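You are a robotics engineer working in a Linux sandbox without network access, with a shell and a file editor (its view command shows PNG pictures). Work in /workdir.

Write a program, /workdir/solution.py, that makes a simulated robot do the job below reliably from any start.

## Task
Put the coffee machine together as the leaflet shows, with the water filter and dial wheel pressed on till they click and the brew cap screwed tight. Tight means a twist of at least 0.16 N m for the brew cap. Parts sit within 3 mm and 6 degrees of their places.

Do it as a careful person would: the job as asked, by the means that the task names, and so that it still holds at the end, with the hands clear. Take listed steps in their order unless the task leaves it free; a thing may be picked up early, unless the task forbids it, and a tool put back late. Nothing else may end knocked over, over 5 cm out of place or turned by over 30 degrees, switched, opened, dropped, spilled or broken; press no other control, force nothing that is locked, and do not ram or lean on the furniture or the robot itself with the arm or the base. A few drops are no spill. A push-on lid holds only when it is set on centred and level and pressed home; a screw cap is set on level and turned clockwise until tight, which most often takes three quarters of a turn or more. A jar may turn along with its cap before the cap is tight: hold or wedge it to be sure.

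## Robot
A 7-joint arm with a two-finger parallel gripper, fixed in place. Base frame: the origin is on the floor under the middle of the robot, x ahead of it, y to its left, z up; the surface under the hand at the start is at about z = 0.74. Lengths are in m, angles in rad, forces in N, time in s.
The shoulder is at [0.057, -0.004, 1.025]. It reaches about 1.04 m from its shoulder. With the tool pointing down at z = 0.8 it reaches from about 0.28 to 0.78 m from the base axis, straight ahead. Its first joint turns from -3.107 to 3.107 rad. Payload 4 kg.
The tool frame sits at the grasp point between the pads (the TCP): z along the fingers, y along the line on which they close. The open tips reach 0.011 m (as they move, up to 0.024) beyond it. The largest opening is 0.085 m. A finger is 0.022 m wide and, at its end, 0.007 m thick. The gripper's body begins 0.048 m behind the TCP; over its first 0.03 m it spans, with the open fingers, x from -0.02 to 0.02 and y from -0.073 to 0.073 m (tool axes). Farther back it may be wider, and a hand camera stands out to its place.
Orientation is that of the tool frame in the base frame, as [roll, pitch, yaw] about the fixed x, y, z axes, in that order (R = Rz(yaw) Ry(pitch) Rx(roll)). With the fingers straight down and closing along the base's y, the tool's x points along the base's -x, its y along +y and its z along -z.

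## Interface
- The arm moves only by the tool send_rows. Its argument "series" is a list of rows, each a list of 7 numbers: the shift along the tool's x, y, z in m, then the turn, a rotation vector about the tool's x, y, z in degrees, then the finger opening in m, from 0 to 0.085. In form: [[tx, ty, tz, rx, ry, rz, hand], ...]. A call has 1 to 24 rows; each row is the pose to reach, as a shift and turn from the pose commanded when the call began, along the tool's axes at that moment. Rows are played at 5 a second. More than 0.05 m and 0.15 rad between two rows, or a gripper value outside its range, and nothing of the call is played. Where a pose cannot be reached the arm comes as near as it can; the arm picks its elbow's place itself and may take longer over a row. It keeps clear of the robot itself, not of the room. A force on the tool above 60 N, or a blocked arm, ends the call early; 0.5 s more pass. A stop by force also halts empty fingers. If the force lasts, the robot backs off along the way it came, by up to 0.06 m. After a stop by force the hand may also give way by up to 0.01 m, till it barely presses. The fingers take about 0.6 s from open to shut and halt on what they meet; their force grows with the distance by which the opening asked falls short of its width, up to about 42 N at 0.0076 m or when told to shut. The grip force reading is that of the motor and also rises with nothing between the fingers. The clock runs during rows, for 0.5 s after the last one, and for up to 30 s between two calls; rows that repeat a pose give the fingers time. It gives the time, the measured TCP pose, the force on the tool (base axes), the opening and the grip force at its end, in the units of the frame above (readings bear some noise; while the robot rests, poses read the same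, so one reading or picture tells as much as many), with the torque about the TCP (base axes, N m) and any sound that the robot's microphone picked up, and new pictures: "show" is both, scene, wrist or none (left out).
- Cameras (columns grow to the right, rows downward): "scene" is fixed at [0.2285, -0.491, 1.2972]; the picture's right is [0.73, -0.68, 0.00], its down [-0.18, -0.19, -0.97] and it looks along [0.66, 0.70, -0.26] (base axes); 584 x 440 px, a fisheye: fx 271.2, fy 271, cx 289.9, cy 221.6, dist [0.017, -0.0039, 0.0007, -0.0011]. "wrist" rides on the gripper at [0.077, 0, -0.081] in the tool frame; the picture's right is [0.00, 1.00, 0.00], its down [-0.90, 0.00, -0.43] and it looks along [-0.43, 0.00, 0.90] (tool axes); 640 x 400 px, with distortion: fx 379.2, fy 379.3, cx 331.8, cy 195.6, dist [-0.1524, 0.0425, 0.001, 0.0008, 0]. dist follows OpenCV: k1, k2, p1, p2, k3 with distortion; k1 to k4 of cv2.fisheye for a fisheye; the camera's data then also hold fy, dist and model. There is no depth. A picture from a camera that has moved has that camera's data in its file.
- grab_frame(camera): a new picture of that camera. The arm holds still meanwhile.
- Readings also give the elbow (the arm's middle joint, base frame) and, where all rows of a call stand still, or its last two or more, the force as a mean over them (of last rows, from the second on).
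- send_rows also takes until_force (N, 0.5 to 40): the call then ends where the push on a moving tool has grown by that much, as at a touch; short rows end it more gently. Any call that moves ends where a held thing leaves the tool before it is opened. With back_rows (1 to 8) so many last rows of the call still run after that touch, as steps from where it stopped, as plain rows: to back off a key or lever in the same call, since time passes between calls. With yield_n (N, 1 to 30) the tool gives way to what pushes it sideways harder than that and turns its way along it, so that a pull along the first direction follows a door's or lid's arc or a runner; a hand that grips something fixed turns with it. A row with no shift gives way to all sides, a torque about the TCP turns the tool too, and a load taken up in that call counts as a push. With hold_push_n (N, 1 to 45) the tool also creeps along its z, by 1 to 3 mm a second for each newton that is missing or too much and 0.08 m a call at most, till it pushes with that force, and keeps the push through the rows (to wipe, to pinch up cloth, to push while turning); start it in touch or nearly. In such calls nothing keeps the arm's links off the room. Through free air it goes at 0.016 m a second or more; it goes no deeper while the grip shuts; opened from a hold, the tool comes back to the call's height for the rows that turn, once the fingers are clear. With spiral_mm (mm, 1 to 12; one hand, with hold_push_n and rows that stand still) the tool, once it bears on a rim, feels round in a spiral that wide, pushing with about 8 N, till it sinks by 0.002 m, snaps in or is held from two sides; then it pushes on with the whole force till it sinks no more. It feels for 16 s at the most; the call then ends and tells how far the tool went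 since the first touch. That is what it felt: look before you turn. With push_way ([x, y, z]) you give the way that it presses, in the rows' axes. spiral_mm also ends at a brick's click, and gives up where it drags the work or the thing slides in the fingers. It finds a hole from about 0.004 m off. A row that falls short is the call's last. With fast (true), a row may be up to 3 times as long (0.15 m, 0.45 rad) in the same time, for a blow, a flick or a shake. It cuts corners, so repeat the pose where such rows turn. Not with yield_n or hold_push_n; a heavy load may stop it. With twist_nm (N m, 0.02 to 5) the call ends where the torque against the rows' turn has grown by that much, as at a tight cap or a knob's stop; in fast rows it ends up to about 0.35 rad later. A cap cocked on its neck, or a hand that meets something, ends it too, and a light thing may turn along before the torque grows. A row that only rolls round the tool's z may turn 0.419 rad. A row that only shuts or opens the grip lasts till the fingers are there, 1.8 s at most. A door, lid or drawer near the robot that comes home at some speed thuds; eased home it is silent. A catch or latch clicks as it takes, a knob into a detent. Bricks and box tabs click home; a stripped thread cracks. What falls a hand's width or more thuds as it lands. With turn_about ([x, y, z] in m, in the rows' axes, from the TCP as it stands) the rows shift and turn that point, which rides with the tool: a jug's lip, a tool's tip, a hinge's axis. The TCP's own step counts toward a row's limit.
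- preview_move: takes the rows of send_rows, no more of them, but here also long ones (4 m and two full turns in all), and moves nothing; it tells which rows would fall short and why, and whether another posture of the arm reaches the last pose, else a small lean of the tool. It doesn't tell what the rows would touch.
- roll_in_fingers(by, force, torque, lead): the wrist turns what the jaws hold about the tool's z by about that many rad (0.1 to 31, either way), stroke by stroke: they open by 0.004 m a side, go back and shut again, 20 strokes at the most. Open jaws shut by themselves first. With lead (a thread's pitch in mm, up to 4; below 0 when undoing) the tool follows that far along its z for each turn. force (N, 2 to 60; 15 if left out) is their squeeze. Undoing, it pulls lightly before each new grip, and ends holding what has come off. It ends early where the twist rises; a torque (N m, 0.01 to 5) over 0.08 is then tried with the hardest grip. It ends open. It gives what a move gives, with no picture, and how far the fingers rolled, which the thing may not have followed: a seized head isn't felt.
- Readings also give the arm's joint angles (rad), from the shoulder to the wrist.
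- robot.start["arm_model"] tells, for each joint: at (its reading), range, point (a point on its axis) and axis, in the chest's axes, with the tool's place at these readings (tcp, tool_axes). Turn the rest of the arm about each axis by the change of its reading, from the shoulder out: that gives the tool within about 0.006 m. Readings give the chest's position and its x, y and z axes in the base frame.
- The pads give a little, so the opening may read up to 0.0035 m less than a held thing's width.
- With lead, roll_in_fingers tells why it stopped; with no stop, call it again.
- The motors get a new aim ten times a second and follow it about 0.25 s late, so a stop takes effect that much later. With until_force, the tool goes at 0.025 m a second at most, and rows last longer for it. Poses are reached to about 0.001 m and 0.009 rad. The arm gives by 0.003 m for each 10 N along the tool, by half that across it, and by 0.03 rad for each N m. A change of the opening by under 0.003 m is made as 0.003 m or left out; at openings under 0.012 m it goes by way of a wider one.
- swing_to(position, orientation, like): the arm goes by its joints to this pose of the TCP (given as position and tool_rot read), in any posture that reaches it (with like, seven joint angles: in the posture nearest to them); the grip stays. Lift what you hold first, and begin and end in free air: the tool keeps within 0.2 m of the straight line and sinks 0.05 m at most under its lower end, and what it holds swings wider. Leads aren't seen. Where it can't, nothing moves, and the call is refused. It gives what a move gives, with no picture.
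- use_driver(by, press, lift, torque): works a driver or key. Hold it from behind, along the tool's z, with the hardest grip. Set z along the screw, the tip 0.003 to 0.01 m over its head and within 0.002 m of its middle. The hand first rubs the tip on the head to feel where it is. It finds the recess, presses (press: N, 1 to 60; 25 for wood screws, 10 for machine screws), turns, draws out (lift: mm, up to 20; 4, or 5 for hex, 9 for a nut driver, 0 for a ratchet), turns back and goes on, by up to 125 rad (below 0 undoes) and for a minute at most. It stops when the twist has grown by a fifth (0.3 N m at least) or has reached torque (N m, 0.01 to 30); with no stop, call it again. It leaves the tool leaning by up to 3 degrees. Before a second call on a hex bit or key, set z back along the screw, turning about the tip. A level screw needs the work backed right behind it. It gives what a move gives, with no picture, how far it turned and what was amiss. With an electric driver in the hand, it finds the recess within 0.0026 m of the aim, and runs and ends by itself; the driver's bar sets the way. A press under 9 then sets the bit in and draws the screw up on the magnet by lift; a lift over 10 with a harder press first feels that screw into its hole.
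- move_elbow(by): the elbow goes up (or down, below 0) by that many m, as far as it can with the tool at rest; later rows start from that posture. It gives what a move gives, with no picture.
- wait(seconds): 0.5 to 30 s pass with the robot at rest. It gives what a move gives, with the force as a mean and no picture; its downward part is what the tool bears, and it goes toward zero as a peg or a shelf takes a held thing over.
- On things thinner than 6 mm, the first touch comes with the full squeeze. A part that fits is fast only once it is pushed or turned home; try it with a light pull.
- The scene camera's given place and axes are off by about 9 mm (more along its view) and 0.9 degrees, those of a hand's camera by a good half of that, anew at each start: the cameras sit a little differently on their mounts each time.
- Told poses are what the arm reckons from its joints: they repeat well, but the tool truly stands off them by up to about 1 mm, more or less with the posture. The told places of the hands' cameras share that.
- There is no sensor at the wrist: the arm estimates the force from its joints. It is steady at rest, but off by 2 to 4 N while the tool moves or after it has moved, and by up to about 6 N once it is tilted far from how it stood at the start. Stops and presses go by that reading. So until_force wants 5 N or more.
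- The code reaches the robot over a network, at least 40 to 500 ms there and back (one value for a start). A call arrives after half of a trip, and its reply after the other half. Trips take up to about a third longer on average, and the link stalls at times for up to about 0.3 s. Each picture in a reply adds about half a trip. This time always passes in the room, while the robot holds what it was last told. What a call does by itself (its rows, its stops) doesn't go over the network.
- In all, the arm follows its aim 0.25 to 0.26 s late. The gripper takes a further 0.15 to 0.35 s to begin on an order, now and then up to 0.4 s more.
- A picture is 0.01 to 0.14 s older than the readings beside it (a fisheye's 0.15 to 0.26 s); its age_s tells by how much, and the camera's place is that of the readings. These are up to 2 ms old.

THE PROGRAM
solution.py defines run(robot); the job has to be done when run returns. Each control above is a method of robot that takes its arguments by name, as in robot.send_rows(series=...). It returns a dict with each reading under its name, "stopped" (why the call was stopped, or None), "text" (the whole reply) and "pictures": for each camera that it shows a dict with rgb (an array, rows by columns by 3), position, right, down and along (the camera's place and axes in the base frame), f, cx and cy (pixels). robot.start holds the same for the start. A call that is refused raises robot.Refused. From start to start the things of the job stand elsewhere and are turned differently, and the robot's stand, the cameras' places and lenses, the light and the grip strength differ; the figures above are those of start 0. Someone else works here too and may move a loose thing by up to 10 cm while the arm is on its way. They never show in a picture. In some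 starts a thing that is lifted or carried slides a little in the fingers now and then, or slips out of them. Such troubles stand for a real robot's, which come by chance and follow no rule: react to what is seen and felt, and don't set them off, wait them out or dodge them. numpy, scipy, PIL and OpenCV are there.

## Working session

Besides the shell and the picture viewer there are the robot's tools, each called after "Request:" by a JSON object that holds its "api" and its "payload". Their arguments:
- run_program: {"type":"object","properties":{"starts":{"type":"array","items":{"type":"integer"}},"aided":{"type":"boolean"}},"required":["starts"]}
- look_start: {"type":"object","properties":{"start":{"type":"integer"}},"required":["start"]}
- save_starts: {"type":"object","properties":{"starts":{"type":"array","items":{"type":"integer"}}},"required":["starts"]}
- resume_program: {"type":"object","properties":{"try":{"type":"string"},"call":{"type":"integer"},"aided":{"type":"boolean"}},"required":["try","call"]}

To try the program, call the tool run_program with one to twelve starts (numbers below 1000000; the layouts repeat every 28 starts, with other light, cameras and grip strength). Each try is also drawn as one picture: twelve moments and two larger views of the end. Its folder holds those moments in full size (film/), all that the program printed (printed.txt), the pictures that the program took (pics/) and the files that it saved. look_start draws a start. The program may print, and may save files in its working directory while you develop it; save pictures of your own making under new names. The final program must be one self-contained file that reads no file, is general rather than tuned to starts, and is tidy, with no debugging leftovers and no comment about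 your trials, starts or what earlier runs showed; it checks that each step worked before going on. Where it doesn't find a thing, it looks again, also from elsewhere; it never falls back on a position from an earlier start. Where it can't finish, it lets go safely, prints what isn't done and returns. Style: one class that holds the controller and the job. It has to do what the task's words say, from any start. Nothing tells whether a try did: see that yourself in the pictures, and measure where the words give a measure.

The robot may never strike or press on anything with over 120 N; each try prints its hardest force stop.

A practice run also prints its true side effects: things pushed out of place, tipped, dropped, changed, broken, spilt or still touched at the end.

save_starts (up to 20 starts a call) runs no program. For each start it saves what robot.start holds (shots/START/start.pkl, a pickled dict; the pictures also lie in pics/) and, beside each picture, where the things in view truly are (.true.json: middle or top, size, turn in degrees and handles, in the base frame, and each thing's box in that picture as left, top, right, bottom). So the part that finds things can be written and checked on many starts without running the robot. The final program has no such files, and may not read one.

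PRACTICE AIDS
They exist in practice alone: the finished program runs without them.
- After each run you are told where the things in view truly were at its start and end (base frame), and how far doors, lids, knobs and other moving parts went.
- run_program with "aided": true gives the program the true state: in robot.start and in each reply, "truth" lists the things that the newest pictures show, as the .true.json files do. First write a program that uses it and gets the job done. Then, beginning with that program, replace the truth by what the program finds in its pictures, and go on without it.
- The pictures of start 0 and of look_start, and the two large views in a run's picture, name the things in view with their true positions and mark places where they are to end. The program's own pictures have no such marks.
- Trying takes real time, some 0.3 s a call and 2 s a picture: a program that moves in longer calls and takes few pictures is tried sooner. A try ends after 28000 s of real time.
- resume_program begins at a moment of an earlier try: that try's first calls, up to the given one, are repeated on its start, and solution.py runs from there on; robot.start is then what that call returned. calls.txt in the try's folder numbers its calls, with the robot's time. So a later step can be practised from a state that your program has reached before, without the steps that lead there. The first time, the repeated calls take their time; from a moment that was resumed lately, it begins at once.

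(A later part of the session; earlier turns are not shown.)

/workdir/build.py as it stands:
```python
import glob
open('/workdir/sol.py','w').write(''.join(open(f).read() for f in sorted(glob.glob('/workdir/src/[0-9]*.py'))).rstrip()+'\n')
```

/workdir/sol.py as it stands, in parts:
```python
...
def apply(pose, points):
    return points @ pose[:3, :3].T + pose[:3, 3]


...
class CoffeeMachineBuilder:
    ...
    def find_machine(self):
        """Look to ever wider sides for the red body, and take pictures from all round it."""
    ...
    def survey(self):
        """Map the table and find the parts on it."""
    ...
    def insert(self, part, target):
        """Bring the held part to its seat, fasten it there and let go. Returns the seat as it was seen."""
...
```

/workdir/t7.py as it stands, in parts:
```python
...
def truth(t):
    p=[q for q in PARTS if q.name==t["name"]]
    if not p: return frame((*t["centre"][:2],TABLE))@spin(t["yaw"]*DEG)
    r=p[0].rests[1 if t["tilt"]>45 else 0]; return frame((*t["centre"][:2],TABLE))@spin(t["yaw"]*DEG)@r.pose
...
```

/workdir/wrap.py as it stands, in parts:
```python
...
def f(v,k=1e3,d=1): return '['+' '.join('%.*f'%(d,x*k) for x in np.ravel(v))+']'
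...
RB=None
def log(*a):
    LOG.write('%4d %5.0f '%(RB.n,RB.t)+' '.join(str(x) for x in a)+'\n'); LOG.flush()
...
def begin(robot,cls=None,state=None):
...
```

View /workdir/b.png

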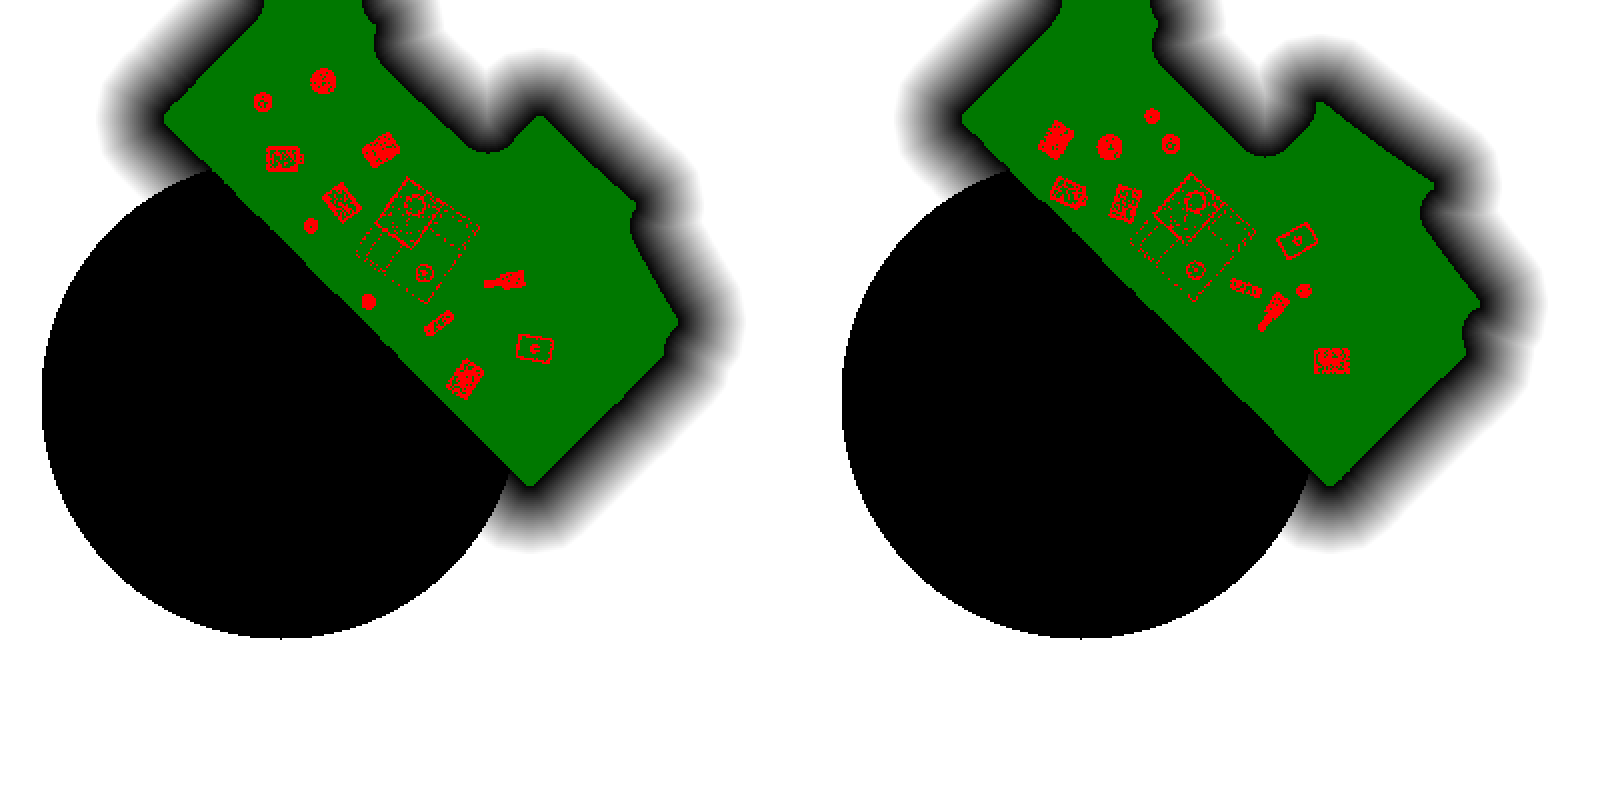

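```bash
cd /workdir; python3 build.py; cp -r src src_v10; wc -l sol.py; diff <(cat solution.py) sol.py | head -120; cat wrap.py | head -120; ls runs | tail -12
```

```text
1690 sol.py
343c343
< USUAL_TABLE = np.float32([4.75, 0.13, 0.31])
---
> USUAL_TABLE = np.float32([4.8, 0.13, 0.32])  # serves only until the machine is found
406c406
<     table = table_colour(colour, camera.table)
---
>     zero = np.float32([table_colour(colour, camera.table)[0], *camera.table[1:]])
408,409c408,409
<     view = Bag(picture=picture, opening=opening, tool=tool, from_base=inverse(tool @ camera.mount), table=table,
<                colour=colour - np.float32([table[0], *camera.table[1:]]), tone=tone,
---
>     view = Bag(picture=picture, opening=opening, tool=tool, from_base=inverse(tool @ camera.mount),
>                zero=zero, colour=colour - zero, tone=tone,
1020a1021
>                 self.camera.mount, self.camera.table = self.camera.told, USUAL_TABLE
1022a1024,1034
>     def measure_table(self, views):
>         """Take the table's colour in this light from a band round the machine."""
>         cells, colours = table_cells(self.machine[:2, 3], 0.25, 0.01).reshape(-1, 3), []
>         band = cells[np.abs(distance(MACHINE.solids[0], self.machine, cells) - 0.07) < 0.04]
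>         for view in views:
>             shown = band[in_sight(view, view.from_base, band, self.cover()(view))]
>             colours += list(sample(view.colour, project(view, apply(view.from_base, shown))) + view.zero)
>         if colours:
>             self.camera.table = np.median([table_colour(view.colour + view.zero, np.median(colours, 0))
>                                            for view in views], 0)
> 
1024a1037
>         self.measure_table(views)
1026d1038
<         camera.table = np.median([view.table for view in views], 0)
"""development wrapper: logs, truth errors, state for resume"""
import sys, pickle, time, traceback, os
import numpy as np
import sol
from sol import *
P={p.name:p for p in PARTS}
LOG=open('log.txt','w'); REP=open('replies.txt','w')
def f(v,k=1e3,d=1): return '['+' '.join('%.*f'%(d,x*k) for x in np.ravel(v))+']'
def pf(M): return f(M[:3,3])+f(rotation_of(M),1/DEG)
class Proxy:
    def __init__(s,robot,n=0):
        s.robot=robot; s.start=robot.start; s.Refused=robot.Refused; s.n=n; s.truth={}; s.fresh=set(); s.t=0; s.pics=[]; s.last=robot.start; s.note(robot.start)
    def note(s,r):
        if r.get('truth'):
            s.fresh={t['name'] for t in r['truth']}
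            for t in r['truth']: s.truth[t['name']]=t
        s.t=r.get('t',s.t)
    def __getattr__(s,name):
        def call(**kw):
            s.n+=1
            short={k:(v if k!='series' else '%d rows last %s'%(len(v),np.round(v[-1],4).tolist())) for k,v in kw.items()}
            try: r=getattr(s.robot,name)(**kw)
            except s.Refused as e:
                log('REFUSED',name,str(e)[:200],{k:np.round(v,3).tolist() for k,v in kw.items() if k!='series'}); raise
            s.note(r); s.last=r
            REP.write('#%d %s %s\n%s\n'%(s.n,name,short,r['text'] if name!='grab_frame' else '')); REP.flush()
            extra=[k for k in r if k not in ('stopped','text','t','position','tool_rot','force','mean force','moment','width','grasp_force','joint angles','elbow','truth','pictures','chest position','chest axes','taken','stopped in row') and not k.startswith('joints allow') and not k.startswith('stopped in')]
            if name!='preview_move' and (r.get('stopped') or extra): log('  >',name,'stopped=%s'%str(r.get('stopped'))[:60],{k:r[k] for k in extra},'F',r.get('force'),'at',r.get('position'))
            return r
        return call
RB=None
def log(*a):
    LOG.write('%4d %5.0f '%(RB.n,RB.t)+' '.join(str(x) for x in a)+'\n'); LOG.flush()
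def tpose(t):
    return frame((*t['centre'][:2],TABLE))@spin(t['yaw']*DEG)
class Dev(CoffeeMachineBuilder):
    def terr(s,part,pose):
        t=RB.truth.get(part.name)
        if not t or part.name not in RB.fresh: return '-'
        yaw=np.arctan2(pose[1,0],pose[0,0])/DEG-t['yaw']
        return 'err'+f(apply(pose,part.middle)-t['centre'])+(' yaw%.1f'%((yaw+180/part.turns)%(360/part.turns)-180/part.turns) if part.turns else '')+' tilt%s'%t['tilt']
    def inmachine(s,part):
        t=RB.truth.get(part.name); m=RB.truth.get('coffee machine')
        if not t or part.name not in RB.fresh: return '-'
        return 'TRUE c'+f(apply(inverse(tpose(m)),np.array(t['centre'])),d=0)+' exp'+f(apply(part.seat,part.middle),d=0)+' ft'+f(np.array(t['foot_top_z'])-TABLE,d=0)+' yaw%.0f tilt%s'%((t['yaw']-m['yaw']+180)%360-180,t['tilt'])
    def save(s,tag):
        d={k:v for k,v in vars(s).items() if k not in('robot','seated','held','failures','_found','_fit')}
        d['seated']=[p.name for p in s.seated]; d['held']=s.held and Bag(**{**vars(s.held),'part':s.held.part.name})
        pickle.dump(d,open('state%d.pkl'%RB.n,'wb')); log('== STATE',tag)
    def picture(s):
        v=super().picture()
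        RB.pics.append(dict(n=RB.n,pic=v.picture,width=s.width,truth=RB.last.get('truth'),machine=s.machine,places=dict(s.places),seated=[p.name for p in s.seated],
             held=s.held and (s.held.part.name,s.held.pose.copy()),who=sys._getframe(1).f_code.co_name,camera=Bag(**vars(s.camera))))
        if KEEP: pickle.dump(RB.pics[-1],open('view%d.pkl'%RB.n,'wb'))
        RB.pics.clear()
        return v
    def find_machine(s):
        super().find_machine(); t=RB.truth.get('coffee machine')
        log('machine',pf(s.machine),'err',t and pf(inverse(tpose(t))@s.machine),'mount',pf(inverse(s.camera.told)@s.camera.mount))
    def survey(s):
        super().survey(); log('survey missing',[p.name for p in PARTS if p.name not in s.places])
    def locate(s,part,*a,**k):
        r=super().locate(part,*a,**k); log('located',part.name,*((f(s.places[part.name][:3,3],d=0),'up%.0f'%(np.arccos(np.clip(s.places[part.name][2,2],-1,1))/DEG),s.terr(part,s.places[part.name]),s._insp) if r else ('NOT FOUND',RB.truth.get(part.name)))); return r
    def plan(s,part,*a,**k):
        t0=time.process_time(); pl=super().plan(part,*a,**k)
        if not pl: log('plan NONE'); return pl
        g=pl.grasp; z=g.pose[:3,2]
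        log('plan w%.0f lean%.0f at%s g%.1f s%.1f t%.1f%s %.0fs'%(g.width*1e3,np.degrees(np.arctan2(-g.pose[2,0],-z[2])),f(apply(g.pose,UP*fingertip(g.width)),d=0),g.cost,pl.source.cost,pl.target.cost,'' if pl.direct else ' STAGE',time.process_time()-t0))
        return pl
    def plan_shove(s,part):
        r=super().plan_shove(part); r and log('SHOVE from',f(r.tools[1][:3,3],d=0),'to',f(r.tools[2][:3,3],d=0),'tilt%.0f cost%.1f'%(np.arccos(-r.tools[1][2,2])/DEG,r.cost)); return r
    def pick(s,part,plan):
        super().pick(part,plan); log('picked width %.1f force %s'%(s.width*1e3,RB.last.get('grasp_force')))
    def see_load(s,*a):
        r=super().see_load(*a); s._loads=[*getattr(s,'_loads',[])[-1:],r]; return r
    def has_slid(s,view):
        before=s.held.seen; r=super().has_slid(view); p=s.held.part; a,b=s._loads; d=b.pose@inverse(before)
        log('  load','SLID' if r else 'same',f((apply(b.pose,p.middle)-apply(before,p.middle))[[0,2]]),'t%.1f e%.2f>%.2f'%(rotation_of(d)[1]/DEG,a.edge,b.edge),s.terr(p,s.tool@s.held.pose)); return r
    def refit(s,*a):
        s._fit=super().refit(*a); return s._fit
    def see_machine(s,view):
        m=super().see_machine(view); log('  machine seen',pf(inverse(s.machine)@m@s.machine),'e%.2f n%d'%(s._fit.edge,s._fit.count),'DOUBT' if s.machine_doubtful else ''); return m
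    def remeasure_machine(s):
        old=s.machine; super().remeasure_machine(); log('REMEASURED',pf(inverse(old)@s.machine))
    def fit_flat(s,*a):
        s._found=super().fit_flat(*a); return s._found
    def seek(s,part,*a):
        t0=time.process_time(); r=s._found=super().seek(part,*a); t=RB.truth.get(part.name,{})
        log('  SEEK',r and f(r.middle,d=0)+' up%.0f e%.2f c%.2f r%.2f'%(np.arccos(np.clip(r.pose[2,2],-1,1))/DEG,r.edge,r.colour,r.rank),'true',f(t.get('centre',0),d=0),t.get('tilt'),'' if part.name in RB.fresh else 'OLD','%.0fs'%(time.process_time()-t0)); return r
    def inspect(s,part,pose,least):
        r=super().inspect(part,pose,least); s._insp=s._found and 'e%.2f c%.2f'%(s._found.edge,s._found.colour)
        if not r: log('  inspect failed',part.name,s._insp)
        return r
    def return_to_seat(s,*a):
        log('  INSEAT'); return super().return_to_seat(*a)
    def can_follow(s,poses):
        r=super().can_follow(poses)
        if not r: log('  NOROAD',RB.last.get('text','')[:150])
        return r
    def advance(s,goal,way,force,*a,**k):
        r=super().advance(goal,way,force,*a,**k); log('  advance short %.1f'%(r*1e3),'off',f((s.tool-goal)[:3,3]),'F',f(s.force,1)); return r
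    def press(s,way,force,**k):
        a=s.tool; r=super().press(way,force,**k); log('  press',force,k,'moved',f((s.tool-a)[:3,3]),'F',f(s.force,1),'fast',s.fast); return r
    def let_go(s,*a,**k):
        if s.held and s.machine is not None: log('  letgo at',pf(inverse(s.machine@s.held.part.seat)@s.tool@s.held.pose)[:40],'F',f(s.force,1))
        return super().let_go(*a,**k)
    def check(s,part,*a,**k):
        n=RB.n; r=super().check(part,*a,**k); g=s._fit; off=inverse(s.machine@part.seat)@g.pose
        log('  check',part.name,f(apply(off,part.middle)-part.middle),f(rotation_of(off),1/DEG),'e%.2f c%.2f n%d calls%d'%(g.edge,g.colour,g.count,RB.n-n),r,s.inmachine(part)); return r
    def bring(s,part,to_seat):
        s.save(part.name); r=super().bring(part,to_seat); log(('DONE' if to_seat else 'CLEARED') if r else 'FAILED',part.name,s.inmachine(part)); return r
    def low_road(s,*a):
        r=super().low_road(*a); L=s.load_points(); log('  road n%d'%len(r),' '.join('%d'%((apply(t,L)[:,2].min()-TABLE)*1e3) for t in r[::3])); return r
class Dropper(Dev):
    """lets each part fall once, at a random moment"""
    def insert(s,part,target):
        if part.name not in s.dropped:
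            s.dropped.add(part.name); tools=s.tools_for(target.pose,target.way); u=s.dice.random(); load=s.load_points()
            if u<s.mix[0]:
                s.go(tools[0],tools[1:]); seat=s.see_machine(s.picture())@target.pose; tools=s.tools_for(seat,target.way)
025_start101
025_start102
025_start108
025_start110
025_start111
025_start121
026_start199
026_start203
026_start209
026_start216
026_start220
026_start222
```

```bash
cd /workdir; sed -n 120,200p wrap.py; cp solution.py solution_v9.py; cat > solution.py <<'E'
import sys
sys.path.insert(0,'/workdir')
import wrap
def run(robot):
    B=wrap.begin(robot); B.find_machine(); B.survey()
    for p in wrap.PARTS:
        if p.name in B.places:
            t=wrap.RB.truth.get(p.name)
            if t: wrap.log('  at',p.name,wrap.f(wrap.apply(B.places[p.name],p.middle)-t['centre']))
    wrap.log('table',B.camera.table)
E
sed -n 1,700p sol.py
```

```text
                s.go(tools[0],tools[1:]); seat=s.see_machine(s.picture())@target.pose; tools=s.tools_for(seat,target.way)
                w=[tools[0]]
                for t in tools[1:-1]: w+=line(w[-1],t,.005)
                k=s.dice.integers(len(w)); how='seat'; w+=[w[-1]]*2
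            else:
                sw=strain(s.arm,np.array(tools)).argmin(); road=s.low_road(tools[0],postures(s.arm,tools[0])[sw],np.concatenate([hand_points(round(s.width,3)),load]))
                if not s.can_follow(road): s.dropped.discard(part.name); return super().insert(part,target)
                w=[s.tool]
                for t in road: w+=line(w[-1],t,.03)
                k=s.dice.integers(len(w)); how='road'; w+=[w[-1]]*2
            if k>3: s.follow(w[1:k-2])
            poses=w[max(1,k-2):k+3]; held=s.held; s.held=None; rows=s.rows_to(poses); s.opening=min(OPEN,s.width+.005)
            for r in rows[-3:]: r[6]=s.opening
            s.take(s.robot.send_rows(series=rows))
            s.places.pop(part.name); s.lost=s.tool@held.pose
            log('DROP',how,part.name,'at',f(apply(inverse(s.machine),apply(s.lost,part.middle)),d=0),'seat',f(apply(part.seat,part.middle),d=0))
            s.set_fingers(s.opening)
            raise Trouble('dropped on purpose')
        return super().insert(part,target)
def dropper(robot,mix=(.15,),state=None):
    B=begin(robot,Dropper,state); B.dropped=set(); B.mix=mix; B.dice=np.random.default_rng(int(os.getcwd().split('start')[-1].split('_')[0])); return B
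KEEP=True
_init=Trouble.__init__
def _tinit(self,*a): _init(self,*a); log('!! TROUBLE',*a,'in',sys._getframe(1).f_code.co_name,'<',sys._getframe(2).f_code.co_name,'<',sys._getframe(3).f_code.co_name)
Trouble.__init__=_tinit
def begin(robot,cls=None,state=None):
    global RB
    cls=cls or Dev
    if state is None:
        RB=Proxy(robot); return cls(RB)
    RB=Proxy(robot,int(state.split('state')[-1][:-4])); B=cls.__new__(cls); d=pickle.load(open(state,'rb')); vars(B).update(d); B.robot=RB
    B.failures=Counter(); B.seated=[P[n] for n in B.seated]
    if B.held: B.held.part=P[B.held.part]
    return B
"""Puts the coffee machine together in the order of its leaflet.

Every thing has a small solid model. The wrist camera finds the things by fitting the models'
edges to its pictures, and its own mount is calibrated on the machine. A planner picks grasps
that the arm can reach both where a part lies and at its seat, with a regrasp on the table if
need be. Each part is carried low and round other things, measured in the hand, seated under a
force guard and then checked.

Model sizes are in millimetres, all else is in metres and radians. A pose is a 4 x 4 matrix.
"""
from collections import Counter
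from functools import cache, lru_cache
from itertools import product
from types import SimpleNamespace as Bag

import cv2
import numpy as np
from scipy.ndimage import gaussian_filter1d, maximum_filter1d
from scipy.sparse import csgraph, csr_matrix
from scipy.spatial import KDTree
from scipy.spatial.transform import Rotation, Slerp

MM = 1e-3
DEG = np.pi / 180
TABLE = 0.74
OPEN = 0.085
AMPLE, SCANT = 0.02, 0.007  # how much wider than a part the fingers open on the table, and in a tight spot
UP = np.array([0.0, 0.0, 1.0])
NO_FACES = np.zeros((0, 3, 3))
OPPONENTS = np.float32([[1 / 3, 1, 0.5], [1 / 3, -1, 0.5], [1 / 3, 0, -1]])  # brightness, red - green, yellow - blue
inverse = np.linalg.inv
norm = np.linalg.norm


# ---------------------------------------------------------------- poses

def frame(position=(0, 0, 0), rotation=(0, 0, 0)):
    """A pose from a position and a rotation vector or matrix."""
    rotation = np.asarray(rotation, float)
    pose = np.eye(4)
    pose[:3, :3] = cv2.Rodrigues(rotation)[0] if rotation.ndim == 1 else rotation
    pose[:3, 3] = position
    return pose


def spin(angle):
    return frame(rotation=UP * angle)


def shifted(pose, by):
    moved = pose.copy()
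    moved[..., :3, 3] += by
    return moved


def nudged(pose, by, pivot):
    """The pose shifted by the first three numbers and turned about the pivot by the last three."""
    return frame(pivot + by[:3], by[3:6]) @ shifted(pose, -pivot)


def apply(pose, points):
    return points @ pose[:3, :3].T + pose[:3, 3]


def unit(vectors):
    return vectors / (norm(vectors, axis=-1, keepdims=True) + 1e-12)


def wrapped(angles):
    return (angles + np.pi) % (2 * np.pi) - np.pi


def rotation_of(pose):
    return Rotation.from_matrix(pose[:3, :3]).as_rotvec()


def between(start, end, share):
    step = inverse(start) @ end
    return start @ frame(step[:3, 3] * share, rotation_of(step) * share)


def line(start, end, step=0.02):
    """Poses along the straight way from start (left out) to end."""
    way = inverse(start) @ end
    count = int(max(norm(way[:3, 3]) / step, norm(rotation_of(way)) / min(7 * step, 0.14))) + 1
    return [between(start, end, (k + 1) / count) for k in range(count)]


def flips_of(pose):
    """Quarter turns between upright and this pose."""
    return round(np.arccos(np.clip(pose[2, 2], -1, 1)) / (np.pi / 2))


def pointing_down(heading, lean=0.0):
    """Fingers down and the camera's side toward the heading; the wrist leans to that side."""
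    return spin(heading) @ frame(rotation=(np.pi, 0, 0)) @ frame(rotation=(0, -lean, 0))


# ---------------------------------------------------------------- models

def outline(z, half_x, half_y=None, radius=0.0):
    """The corners of a level rounded rectangle, or of a circle if there is no half_y."""
    if half_y is None:
        angles = np.arange(32) * np.pi / 16
        return np.column_stack([half_x * np.cos(angles), half_x * np.sin(angles), np.full(32, z)])
    arc = np.linspace(0, np.pi / 2, 5) if radius else np.array([np.pi / 4])
    return np.array([(sx * (half_x - radius) + radius * np.cos(a), sy * (half_y - radius) + radius * np.sin(a), z)
                     for k, (sx, sy) in enumerate(((1, 1), (-1, 1), (-1, -1), (1, -1))) for a in arc + k * np.pi / 2])


def loft(colour, rings, at=(0, 0, 0), turn=(0, 0, 0), ends=(True, True), wall=0):
    """A skin over outlines, up the outside of a body and down its inside."""
    place = frame(np.array(at) * MM, turn)
    local = np.array([outline(*ring) for ring in rings]) * MM
    v = apply(place, local)
    w = np.roll(v, -1, 1)
    side = unit(np.cross(w[1:] - v[:-1], v[1:] - w[:-1]))
    axis = np.broadcast_to(place[:3, 2], v[:1].shape)
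    bands = np.concatenate([axis if rings[-1][0] < rings[0][0] else -axis, side, axis])
    edges = [np.stack([v, w, bands[:-1], bands[1:]], -2), np.stack([v[:-1], v[1:], side, np.roll(side, 1, 1)], -2)]
    faces = [np.stack([v[:-1], w[:-1], w[1:]], -2), np.stack([v[:-1], w[1:], v[1:]], -2)]
    for closed, a, b in zip(ends, (w[0], v[-1]), (v[0], w[-1])):
        if closed:
            faces.append(np.stack([a, b, np.broadcast_to(a.mean(0), a.shape)], -2))
    low, high = local.min((0, 1)), local.max((0, 1))
    radius = high[0] if len(rings[0]) == 2 else sum(rings[0][3:]) * MM
    solid = Bag(pose=place @ frame((low + high) / 2), half=(high - low) / 2, radius=radius, wall=wall * MM)
    return Bag(colour=colour, solid=solid, edges=np.concatenate([e.reshape(-1, 4, 3) for e in edges]),
               faces=np.concatenate([f.reshape(-1, 3, 3) for f in faces]))


def mark(rings, **place):
    """Edges that can be seen but have no body of their own."""
    return loft(None, rings, ends=(False, False), **place)


def model(lofts, spacing=2.0):
    """Points on the edges (with the normals on both sides), faces, coloured spots and solids."""
    edges = np.concatenate([piece.edges for piece in lofts])
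    counts = np.diff(np.round(np.cumsum(norm(edges[:, 1] - edges[:, 0], axis=1)) / (spacing * MM)), prepend=0)
    share = np.concatenate([(np.arange(n) + 0.5) / n for n in counts if n])[:, None]
    a, b, left, right = np.repeat(edges, counts.astype(int), 0).transpose(1, 0, 2)
    dice = np.random.default_rng(0)
    spots = []
    for piece in lofts:
        if piece.colour:
            area = norm(np.cross(piece.faces[:, 1] - piece.faces[:, 0], piece.faces[:, 2] - piece.faces[:, 0]), axis=1)
            count = int(area.sum() / (5 * spacing * MM) ** 2) + 25
            chosen = piece.faces[dice.choice(len(area), count, p=area / area.sum())]
            spots.append((piece.colour, (chosen * dice.dirichlet((1, 1, 1), len(chosen))[..., None]).sum(1)))
    points = a + share * (b - a)
    opaque = [piece.faces for piece in lofts if piece.colour not in (None, "clear")]
    return Bag(points=points, along=unit(b - a), left=left, right=right, crease=(left * right).sum(1) < 0.85,
               faces=np.concatenate([NO_FACES, *opaque]), spots=spots,
               solids=[piece.solid for piece in lofts if piece.colour],
               skin=np.concatenate([points[::6]] + [s[::2] for _, s in spots]))


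def distance(solid, pose, points):
    """How far the points lie outside a solid of a thing at this pose."""
    p = np.abs(apply(inverse(pose @ solid.pose), points))
    x, y = p[:, 0] - solid.half[0] + solid.radius, p[:, 1] - solid.half[1] + solid.radius
    across = np.hypot(np.maximum(x, 0), np.maximum(y, 0)) + np.minimum(np.maximum(x, y), 0) - solid.radius
    if solid.wall:
        across = np.maximum(across, -across - solid.wall)
    upright = p[:, 2] - solid.half[2]
    return np.hypot(np.maximum(across, 0), np.maximum(upright, 0)) + np.minimum(np.maximum(across, upright), 0)


def fingertip(opening):
    """How far the tips reach beyond the TCP: the fingers swing on 57 mm links."""
    return 0.057 * np.sqrt(1 - (opening / 0.114 - 0.094) ** 2) - 0.0321


def finger_profile(opening):
    """Sections of a finger from its tip backward: z, half width, inner y and outer y."""
    tip, gap = fingertip(opening) / MM, opening / MM / 2
    return [(tip, 11, gap, gap + 7), (tip - 22, 11, gap, gap + 13), (tip - 36, 11, gap, gap + 23),
            (tip - 39, 19, gap + 2, gap + 26), (-48, 20, 0, max(gap + 31, 58)), (-78, 20, 0, 70)]


def finger_faces(opening):
    """A cover for what the fingers hide in a picture, in tool axes."""
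    tip, gap = fingertip(opening) / MM, opening / MM / 2
    pieces = [loft("black", [(tip - 39, 11.2, 3.8), (tip - 3.8, 11.2, 3.8)], at=(0, gap + 3.6, 0)),
              loft("black", [(tip - 39, 8, 7.5), (tip - 10, 8, 6)], at=(0, gap + 8.5, 0)),
              loft("black", [(-60, 22, 22), (tip - 37, 19, 10)], at=(0, gap + 15, 0))]
    faces = np.concatenate([piece.faces for piece in pieces])
    return np.concatenate([faces, faces * (1, -1, 1)])


@cache
def hand_points(opening):
    """Points on the fingers, the gripper's body, what is mounted on it and the wrist, in tool axes."""
    sections = np.array(finger_profile(opening))
    points = [(x, side * y, z) for a, b, gap in zip(sections, sections[1:], (4, 4, 4, 9, 12))
              for z, half, inner, outer in np.linspace(a, b, int((a[0] - b[0]) / gap) + 2)[:-1]
              for x in np.linspace(-half, half, int(2 * half / gap) + 2)
              for y, side in product((inner, (inner + outer) / 2, outer), (-1, 1))]
    for box in (((-58, -38), (-22, 0, 22), (-118, -97, -76)), ((58, 76, 95), (-22, 0, 22), (-112, -92, -72)),
                ((52, 72), (-46, -15, 15, 46), (-165, -130))):
        points += product(*box)
    points += [(r * np.cos(a), r * np.sin(a), z) for a in np.arange(10) * np.pi / 5
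               for z, r in zip(range(-85, -370, -28), np.linspace(38, 50, 11))]
    return np.array(points) * MM


PADS = model([mark([(0.05, 17.15, 2.6), (0, 17.15, 2.6)], at=(11, side * 46.9, -10.3), turn=(0, np.pi / 2, 0))
              for side in (-1, 1)], 1.5)  # the light sides of the open fingertips
MACHINE_BODY = [loft("black", [(3.1, 110, 116), (16, 110, 116)], ends=(False, False)),
                loft("red", [(16, 54.8, 69), (135, 54.8, 69)], at=(-52.3, 44.9, 0), ends=(False, True))]
MACHINE_HULL = model(MACHINE_BODY, 5)
MACHINE = model(MACHINE_BODY + [
    loft("black", [(16, 21), (30, 21)], at=(62.9, -56.3, 0), ends=(False, True)),
    loft("steel", [(30, 4), (41, 4), (42, 3)], at=(62.9, -56.3, 0), ends=(False, True)),
    loft("steel", [(135, 26), (142.6, 26), (142.6, 22.6), (135.2, 22.6)], at=(-52.4, 70.1, 0), ends=(False, False)),
    mark([(135.2, 7.3, 7.3), (135.1, 7.3, 7.3)], at=(-52.3, -5.9, 0)),
    mark([(14.6, 29.7, 40.8), (8, 29.7, 40.8)], at=(-52.4, -67.4, 0)),
    mark([(14.6, 43.2, 29.7), (8, 43.2, 29.7)], at=(59, 72, 0)),
    mark([(0.2, 29.8, 24.6), (0.1, 29.8, 24.6)], at=(-52.4, -24.1, 51.1), turn=(np.pi / 2, 0, 0)),
], 3.5)


def rests_of(shape, turns):
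    """The ways in which a shape can lie on the table, and how likely each is."""
    rests = []
    for x, y in ((0, 0), (0, 90), (90, 0), (0, -90), (-90, 0), (180, 0)):
        pose = frame(rotation=(x * DEG, y * DEG, 0))
        flips, points = flips_of(pose), apply(pose, shape.points)
        size = np.ptp(points, axis=0)
        is_new = flips == 2 or len(rests) <= (1, 4, 2)[turns] and (turns or not x)
        if not flips or is_new and size[2] < 2.1 * size[:2].min():
            middle = points.min(0) + size / 2 * (1, 1, 0)
            usual = not flips or shape.points[:, 2].max() > 2 * size[2]
            steady = flips == 1 or np.ptp(points[points[:, 2] < middle[2] + 0.1 * MM, 0]) > size[0] / 2
            rests.append(Bag(pose=shifted(pose, -middle), flips=flips, prior=1 if usual else 0.92 if steady else 0.82))
    return rests


def grasps_of(shape, turns, grips):
    """Each grip at all leans and depths at which the open hand is free of the shape."""
    grasps, sides = [], (0, np.pi) if turns == 1 else (0,)
    for (middle, axis, width, cost), side, lean, depth in product(grips, sides, LEANS, (12, 8, 4, 0)):
        pose = frame(np.array(middle) * MM) @ pointing_down(side + (np.pi / 2 if axis == "x" else 0), lean)
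        pose = pose @ frame(UP * (depth * MM - fingertip(width * MM)))
        hand = apply(pose, hand_points(min(OPEN, width * MM + AMPLE)))
        if min(distance(solid, np.eye(4), hand).min() for solid in shape.solids) > MM:
            grasps.append(Bag(pose=pose, width=width * MM, cost=cost + 0.004 * (12 - depth) ** 2))
    return grasps


def part(name, lofts, seat, way, turns, grips, finish=None):
    """A loose part, upright on its own origin.

    seat: its place in the machine's axes. way: offsets from there, from where it is measured in the hand,
    by the mouth of the seat, to where it is let go. turns: in how many headings it fits (0: in any).
    grips: a point that the tips must reach, the axis along which they close, the width and a cost.
    """
    shape = model(lofts)
    return Bag(name=name, shape=shape, seat=frame(np.array(seat) * MM), way=np.array(way) * MM, turns=turns,
               finish=finish, middle=(shape.points.min(0) + shape.points.max(0)) / 2,
               rests=rests_of(shape, turns), grasps=grasps_of(shape, turns, grips),
               twins=np.array([spin(2 * np.pi * k / (turns or 24)) for k in range(turns or 24)]))
< truncated lines 298-451 >
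...w.edges = edge_field(tone, view.faint) * view.free[..., None]
    return view


def hidden(points, faces):
    """Which points lie behind one of the triangles, all in the camera's axes."""
    a, b, c = faces.transpose(1, 0, 2)
    planes = np.cross(a, b), np.cross(b, c), np.cross(c, a)
    volume = (a * planes[1]).sum(1)
    u, v, w = (np.float32(points) @ np.float32(plane.T * np.sign(volume)) for plane in planes)
    nearer = np.float32(1 - 0.8 * MM / norm(points, axis=1, keepdims=True))
    return ((np.minimum(np.minimum(u, v), w) >= 0) & (np.float32(np.abs(volume)) < nearer * (u + v + w))).any(1)


def outlined(shape, eye):
    """Indices of the shape's edge points that are on a crease facing the eye or on its silhouette."""
    left, right = ((eye - shape.points) * np.stack([shape.left, shape.right])).sum(2) > 0
    return np.flatnonzero((left != right) | (shape.crease & left))


def in_sight(view, pose, points, faces):
    """Which points of a shape at this pose the view shows; faces are in the camera's axes."""
    points = apply(pose, points)
    shown = sample(view.free, project(view, points)) > 0.9
    if shown.any():
        rays, corners = points[shown, :2] / points[shown, 2:], faces[..., :2] / np.maximum(faces[..., 2:], MM)
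        near = ((corners.max(1) > rays.min(0)) & (corners.min(1) < rays.max(0))).all(1)
        shown[shown] = ~hidden(points[shown], faces[near])
    return shown


def trace(shape, view, pose, cover):
    """The shape's edge points that the view shows, their pixels and their normals there."""
    chosen = outlined(shape, inverse(pose)[:3, 3])
    chosen = chosen[in_sight(view, pose, shape.points[chosen], np.concatenate([apply(pose, shape.faces), cover]))]
    pixels = project(view, apply(pose, shape.points[chosen]))
    along = project(view, apply(pose, shape.points[chosen] + 0.1 * MM * shape.along[chosen])) - pixels
    return shape.points[chosen], pixels, unit(along)[:, ::-1] * (1, -1)


def support(view, pixels, normals):
    """How clearly the view shows an edge with that normal at each of the pixels (-1 to 1)."""
    fields = [sample(view.edges, pixels + aside * normals) for aside in (-1, 0, 1)]
    return (fields * doubled(normals)).sum(2).max(0)


def nearest_edges(view, pixels, normals, reach):
    """How far along each normal the likeliest edge lies (in pixels), and how clear it is (0 to 1)."""
    steps = np.arange(-reach - 1.5, reach + 1.6, 0.5)
    across = pixels[:, None] + normals[:, None] * steps[:, None]
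    along = normals[:, None, ::-1] * (1, -1)
    profile = sum(sample(view.tone, across + along * aside) for aside in np.linspace(-2.2, 2.2, 5)) / 5
    slope = norm(profile[:, 2:] - profile[:, :-2], axis=2)
    before, here, after, steps = slope[:, :-2], slope[:, 1:-1], slope[:, 2:], steps[2:-2]
    peaks = (here > before) & (here >= after)
    clear = peaks * here ** 2 / (here ** 2 + view.faint ** 2) * sample(view.free, across[:, 2:-2])
    best = np.arange(len(pixels)), (clear * np.sqrt(here) * np.exp(-2 * (steps / reach) ** 2)).argmax(1)
    fraction = (before - after)[best] / np.minimum((before - 2 * here + after)[best], -1e-9)
    return steps[best[1]] + 0.25 * np.clip(fraction, -1, 1), clear[best]


def best_on_grid(traces, now):
    """A coarse-to-fine search over the three parameters that move the edges most."""
    effect = np.sqrt(2 * np.mean(np.concatenate([t.across for t in traces]) ** 2, 0)) + 1e-3
    chosen = np.argsort(-effect)[:3]
    shift, span = np.zeros(len(now)), 2.5 * effect[chosen]
    while span.max() > 3:
        step = max(span.max() / 9, 1)
        grid = np.stack(np.meshgrid(*(np.arange(-n, n + 1) * step for n in np.round(span / step)), indexing="ij"), -1)
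        shifts = np.tile(shift, (grid[..., 0].size, 1))
        shifts[:, chosen] += grid.reshape(len(shifts), -1) / effect[chosen]
        score, count = 0, 0
        for t in traces:
            some = slice(None, None, len(t.pixels) // 150 + 1)
            field = sample(cv2.GaussianBlur(t.view.edges, (0, 0), 0.5 * step),
                           t.pixels[some] + np.moveaxis(t.slope[some] @ shifts.T, -1, 0))
            score += field.reshape(len(shifts), -1) @ np.float32(doubled(t.normals[some]).ravel())
            count += field.shape[1]
        shift = shifts[np.argmax(score / count * np.exp(-0.015 * ((now + shifts) ** 2).sum(1)))]
        span = np.minimum(span, 2 * step)
    return shift


def fit(shape, views, pose_in, spread, cover, reaches=(4, 2.5, 1.5)):
    """The parameters (about zero, with this spread) that lay the shape's edges best on the pictures.

    pose_in(view, parameters) is the shape's pose in a camera's axes; cover(view) gives the faces before it.
    """
    units = np.diag(spread)[np.flatnonzero(spread)]
    now = np.zeros(len(units))
    for reach in (None, *reaches):
        traces = []
        for view in views:
            points, pixels, normals = trace(shape, view, pose_in(view, now @ units), cover(view))
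            if len(points) > 8:
                poses = [pose_in(view, now @ units + 0.01 * step) for step in units]
                slope = 100 * np.stack([project(view, apply(pose, points)) - pixels for pose in poses], -1)
                across = (normals[..., None] * slope).sum(1)
                traces.append(Bag(view=view, pixels=pixels, normals=normals, slope=slope, across=across))
        if not traces:
            break
        if reach is None:
            now += best_on_grid(traces, now)
            continue
        offset, clear = np.concatenate([nearest_edges(t.view, t.pixels, t.normals, reach) for t in traces], 1)
        slope = np.concatenate([t.across for t in traces])
        shift = np.zeros(len(now))
        for _ in range(8):
            weight = 0.5 * clear / (1 + ((slope @ shift - offset) / (0.15 * reach + 0.1)) ** 2)
            shift = np.linalg.solve(slope.T * weight @ slope + np.eye(len(now)), slope.T * weight @ offset - now)
        now += shift
    return now @ units


def judge(shape, views, pose_in, cover):
    """How well the pictures bear a pose out: by edges, by colours, and by how much steel outshines black."""
    edges, colours = [], [np.zeros((0, 3), np.float32) for _ in shape.spots]
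    for view in views:
        pose, faces = pose_in(view), cover(view)
        _, pixels, normals = trace(shape, view, pose, faces)
        if len(pixels) > 8:
            edges += list(support(view, pixels, normals))
            faces = np.concatenate([apply(pose, shape.faces), faces])
            for k, (_, spots) in enumerate(shape.spots):
                spots = apply(pose, spots[in_sight(view, pose, spots, faces)])
                colours[k] = np.concatenate([colours[k], sample(view.colour, project(view, spots))])
    named = [(name, seen) for (name, _), seen in zip(shape.spots, colours)]
    weights = np.sqrt([len(seen) for seen in colours]) + 1e-9
    shares = [(likeness(seen, name).sum() + 0.5) / (len(seen) + 1) for name, seen in named]
    edge, colour = sum(edges) / (len(edges) + 15), np.exp(weights @ np.log(shares) / weights.sum())
    steel, black = (dict(named).get(name, ()) for name in ("steel", "black"))
    contrast = steel[:, 0].mean() - black[:, 0].mean() if len(steel) and len(black) else 0
    return Bag(edge=edge, colour=colour, score=edge * colour, contrast=contrast, count=len(edges))


def warp(view, cells):
    """The pixels of a grid of points in the base frame."""
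    size = np.array(cells.shape[1::-1])
    return cv2.resize(np.float32(project(view, apply(view.from_base, cv2.resize(cells, size // 4)))), size)


def table_cells(centre, half, step):
    ticks = step * np.arange(-2 * int(half / step / 2), 2 * int(half / step / 2))
    return np.stack(np.meshgrid(centre[0] + ticks, centre[1] + ticks, [TABLE]), -1)[:, :, 0]


def relief(views, centre, half, step=0.002):
    """How well the views agree on an edge over each cell of the table, by its level (4 mm each) and direction."""
    cells = table_cells(centre, half, step)

    @cache
    def field(level):
        total, weight = np.zeros((*cells.shape[:2], 2), np.float32), np.full(cells.shape[:2], 0.3, np.float32)
        for view in views:
            pixels = warp(view, cells + UP * 0.004 * level)
            free = cv2.erode(sample(view.free, pixels), None)
            x, y, width, height = cv2.boundingRect(np.uint8(free > 0))
            if width:
                seen = np.s_[y:y + height, x:x + width]
                total[seen] += edge_field(sample(view.tone, pixels[seen]), view.faint) * cv2.merge([free[seen]] * 2)
                weight += free
        return [np.int8(np.round(120 * cv2.GaussianBlur(plane / weight, (0, 0), 0.6))) for plane in cv2.split(total)]

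    @lru_cache(100)
    def response(level, direction):
        x, y = field(level)
        return cv2.addWeighted(x, np.cos(direction * np.pi / 5), y, np.sin(direction * np.pi / 5), 0)
    return Bag(cells=cells, step=step, response=response)


def candidates(ground, shape, rest, count):
    """The likeliest places of a shape that lies on the table in this way."""
    chosen = []
    for aside in ((0.15, 0.05), (-0.05, 0.15), (-0.15, -0.05), (0.05, -0.15)):
        above = inverse(frame((*aside, 0.45), (np.pi, 0, 0))) @ rest
        outer = outlined(shape, inverse(above)[:3, 3])
        chosen += list(outer[~hidden(apply(above, shape.points[outer]), apply(above, shape.faces))])
    chosen = np.sort(chosen)
    chosen = chosen[np.abs(shape.along[chosen] @ rest[2, :3]) < 0.7]
    chosen = chosen[np.linspace(0, len(chosen) - 1, 120).astype(int)]
    points, along = apply(rest, shape.points[chosen]) / ground.step, shape.along[chosen] @ rest[:2, :3].T
    levels, slants = np.round(points[:, 2] * ground.step / 0.004), np.arctan2(along[:, 0], -along[:, 1])
    rim = int(norm(points[:, :2], axis=1).max()) + 2
    rows, columns = (size - 2 * rim for size in ground.cells.shape[:2])
    is_round = np.abs((unit(points[:, :2]) * along).sum(1)).max() < 0.3
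    angles = np.linspace(0, 2 * np.pi, 1 if is_round else 2 * int(1.4 * rim), endpoint=False)
    best, turn = np.zeros((2, rows, columns), np.int16)
    for index, angle in enumerate(angles):
        offsets, score = np.round(apply(spin(angle), points)).astype(int) + rim, np.zeros_like(best)
        for (x, y, _), level, direction in zip(offsets, levels, np.round((slants + angle) * 10 / np.pi) % 10):
            score += ground.response(level, direction)[y:y + rows, x:x + columns]
        turn[score > best] = index
        np.maximum(best, score, out=best)
    peaks = np.argwhere((best == cv2.dilate(best, np.ones((9, 9)))) & (best > 7 * len(points)))
    peaks = peaks[np.argsort(-best[tuple(peaks.T)])[:count]]
    return [frame(ground.cells[y + rim, x + rim]) @ spin(angles[turn[y, x]]) @ rest for y, x in peaks]


# ---------------------------------------------------------------- the arm

SWIVELS = np.array([0, -20, 20, -40, 40]) * DEG


def about_z(angles):
    c, s, zero = np.cos(angles), np.sin(angles), np.zeros_like(angles)
    return np.stack([c, -s, zero, s, c, zero, zero, zero, zero + 1], -1).reshape(*angles.shape, 3, 3)


def about_y(angles):
    return about_z(angles)[..., [1, 2, 0], :][..., [1, 2, 0]]


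def arm_from(start):
    told = start["arm_model"]
    points = np.array(told["point"] + [told["tcp"]])
    upper, fore, hand = norm(np.diff(points[[1, 3, 5, 7]], axis=0), axis=1)
    limits = np.array(told["range"])
    limits[3, 0] = 0.09  # the elbow stays a little bent
    return Bag(shoulder=np.array(start["chest position"]) + (*points[0, :2], points[1, 2]),
               upper=upper, fore=fore, hand=hand, limits=limits)


def tool_at(arm, q):
    """The tool's pose at these joint angles, to about a centimetre."""
    pose = frame(arm.shoulder)
    for roll, bend, length in ((q[0], q[1], arm.upper), (-q[2], q[3], arm.fore), (-q[4], q[5], arm.hand)):
        pose = pose @ spin(roll) @ frame(rotation=(0, bend, 0)) @ frame(UP * length)
    return pose @ spin(np.pi - q[6])


def postures(arm, poses):
    """Joint angles for each pose and each swivel of the elbow: [..., swivel, joint]."""
    rotation = poses[..., None, :3, :3]
    wrist = poses[..., None, :3, 3] - arm.hand * rotation[..., 2] - arm.shoulder
    reach = norm(wrist, axis=-1, keepdims=True)
    out = wrist / reach
    above = unit(UP - out * out[..., 2:])
    aside = above * np.cos(SWIVELS)[:, None] + np.cross(out, above) * np.sin(SWIVELS)[:, None]
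    rise = np.arccos(np.clip((arm.upper ** 2 + reach ** 2 - arm.fore ** 2) / (2 * arm.upper * reach), -1, 1))
    upper = out * np.cos(rise) + aside * np.sin(rise)
    ahead = np.where((upper[..., :2] * out[..., :2]).sum(-1) < 0, -1.0, 1.0)
    q1 = np.arctan2(ahead * upper[..., 1], ahead * upper[..., 0])
    q2 = ahead * np.arccos(np.clip(upper[..., 2], -1, 1))
    axes = about_z(q1) @ about_y(q2)
    fore = (unit(wrist - arm.upper * upper)[..., None, :] @ axes)[..., 0, :]
    q3 = -np.arctan2(fore[..., 1], fore[..., 0])
    q4 = np.arccos(np.clip(fore[..., 2], -1, 1))
    rest = (axes @ about_z(-q3) @ about_y(q4)).swapaxes(-1, -2) @ rotation * (-1, -1, 1)
    q5 = -np.arctan2(rest[..., 1, 2], rest[..., 0, 2])
    q6 = np.arccos(np.clip(rest[..., 2, 2], -1, 1))
    q7 = -np.arctan2(rest[..., 2, 1], -rest[..., 2, 0])
    return np.stack([q1, q2, q3, q4, q5, q6, q7], -1)


def strain(arm, paths):
    """How awkward each path [..., pose] is at each swivel; infinite where the arm cannot follow it."""
    q = postures(arm, paths)
    room = np.minimum(q - arm.limits[:, 0], arm.limits[:, 1] - q)
    room[..., 5] = np.minimum(room[..., 5], q[..., 5])
    tight = (np.maximum(0, 1 - room / (0.4, 0.4, 0.4, 0.55, 0.4, 0.4, 0.4)) ** 2) @ (1, 1, 1, 3, 1, 1, 1)
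    cost = tight.max(-2) + 0.6 * np.abs(SWIVELS)
    jump = np.abs(np.diff(q, axis=-3, prepend=q[..., :1, :, :])).max((-1, -3))
    return np.where((room.min((-1, -3)) < 0.06) | (jump > 2), np.inf, cost)


def within_reach(arm, pose):
    """The pose, drawn level toward the shoulder or away from it as far as the arm needs."""
    wrist = pose[:3, 3] - arm.hand * pose[:3, 2] - arm.shoulder
    spans = np.sqrt(np.maximum(np.array([0.28, 0.724]) ** 2 - wrist[2] ** 2, 0.01))
    level = norm(wrist[:2])
    return shifted(pose, (*wrist[:2] * (np.clip(level, *spans) / level - 1), 0))


def safest_way(nodes, heights, peril, step):
    """A smooth way over a grid of nodes, from the first to the last, with the least peril summed along it."""
    a, b = KDTree(nodes).query_pairs(1.8 * step, output_type="ndarray").T
    lengths = np.hypot(norm(nodes[a] - nodes[b], axis=1), heights[a] - heights[b])
    graph = csr_matrix((lengths * (peril[a] + peril[b]), (a, b)), shape=(len(nodes), len(nodes)))
    onward = csgraph.dijkstra(graph, directed=False, indices=len(nodes) - 1, return_predecessors=True)[1]
    way = [0]
    while onward[way[-1]] >= 0:
        way.append(onward[way[-1]])
    return gaussian_filter1d(np.pad(nodes[way], ((4, 4), (0, 0)), "reflect", reflect_type="odd"), 1, 0)[4:-4]
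```

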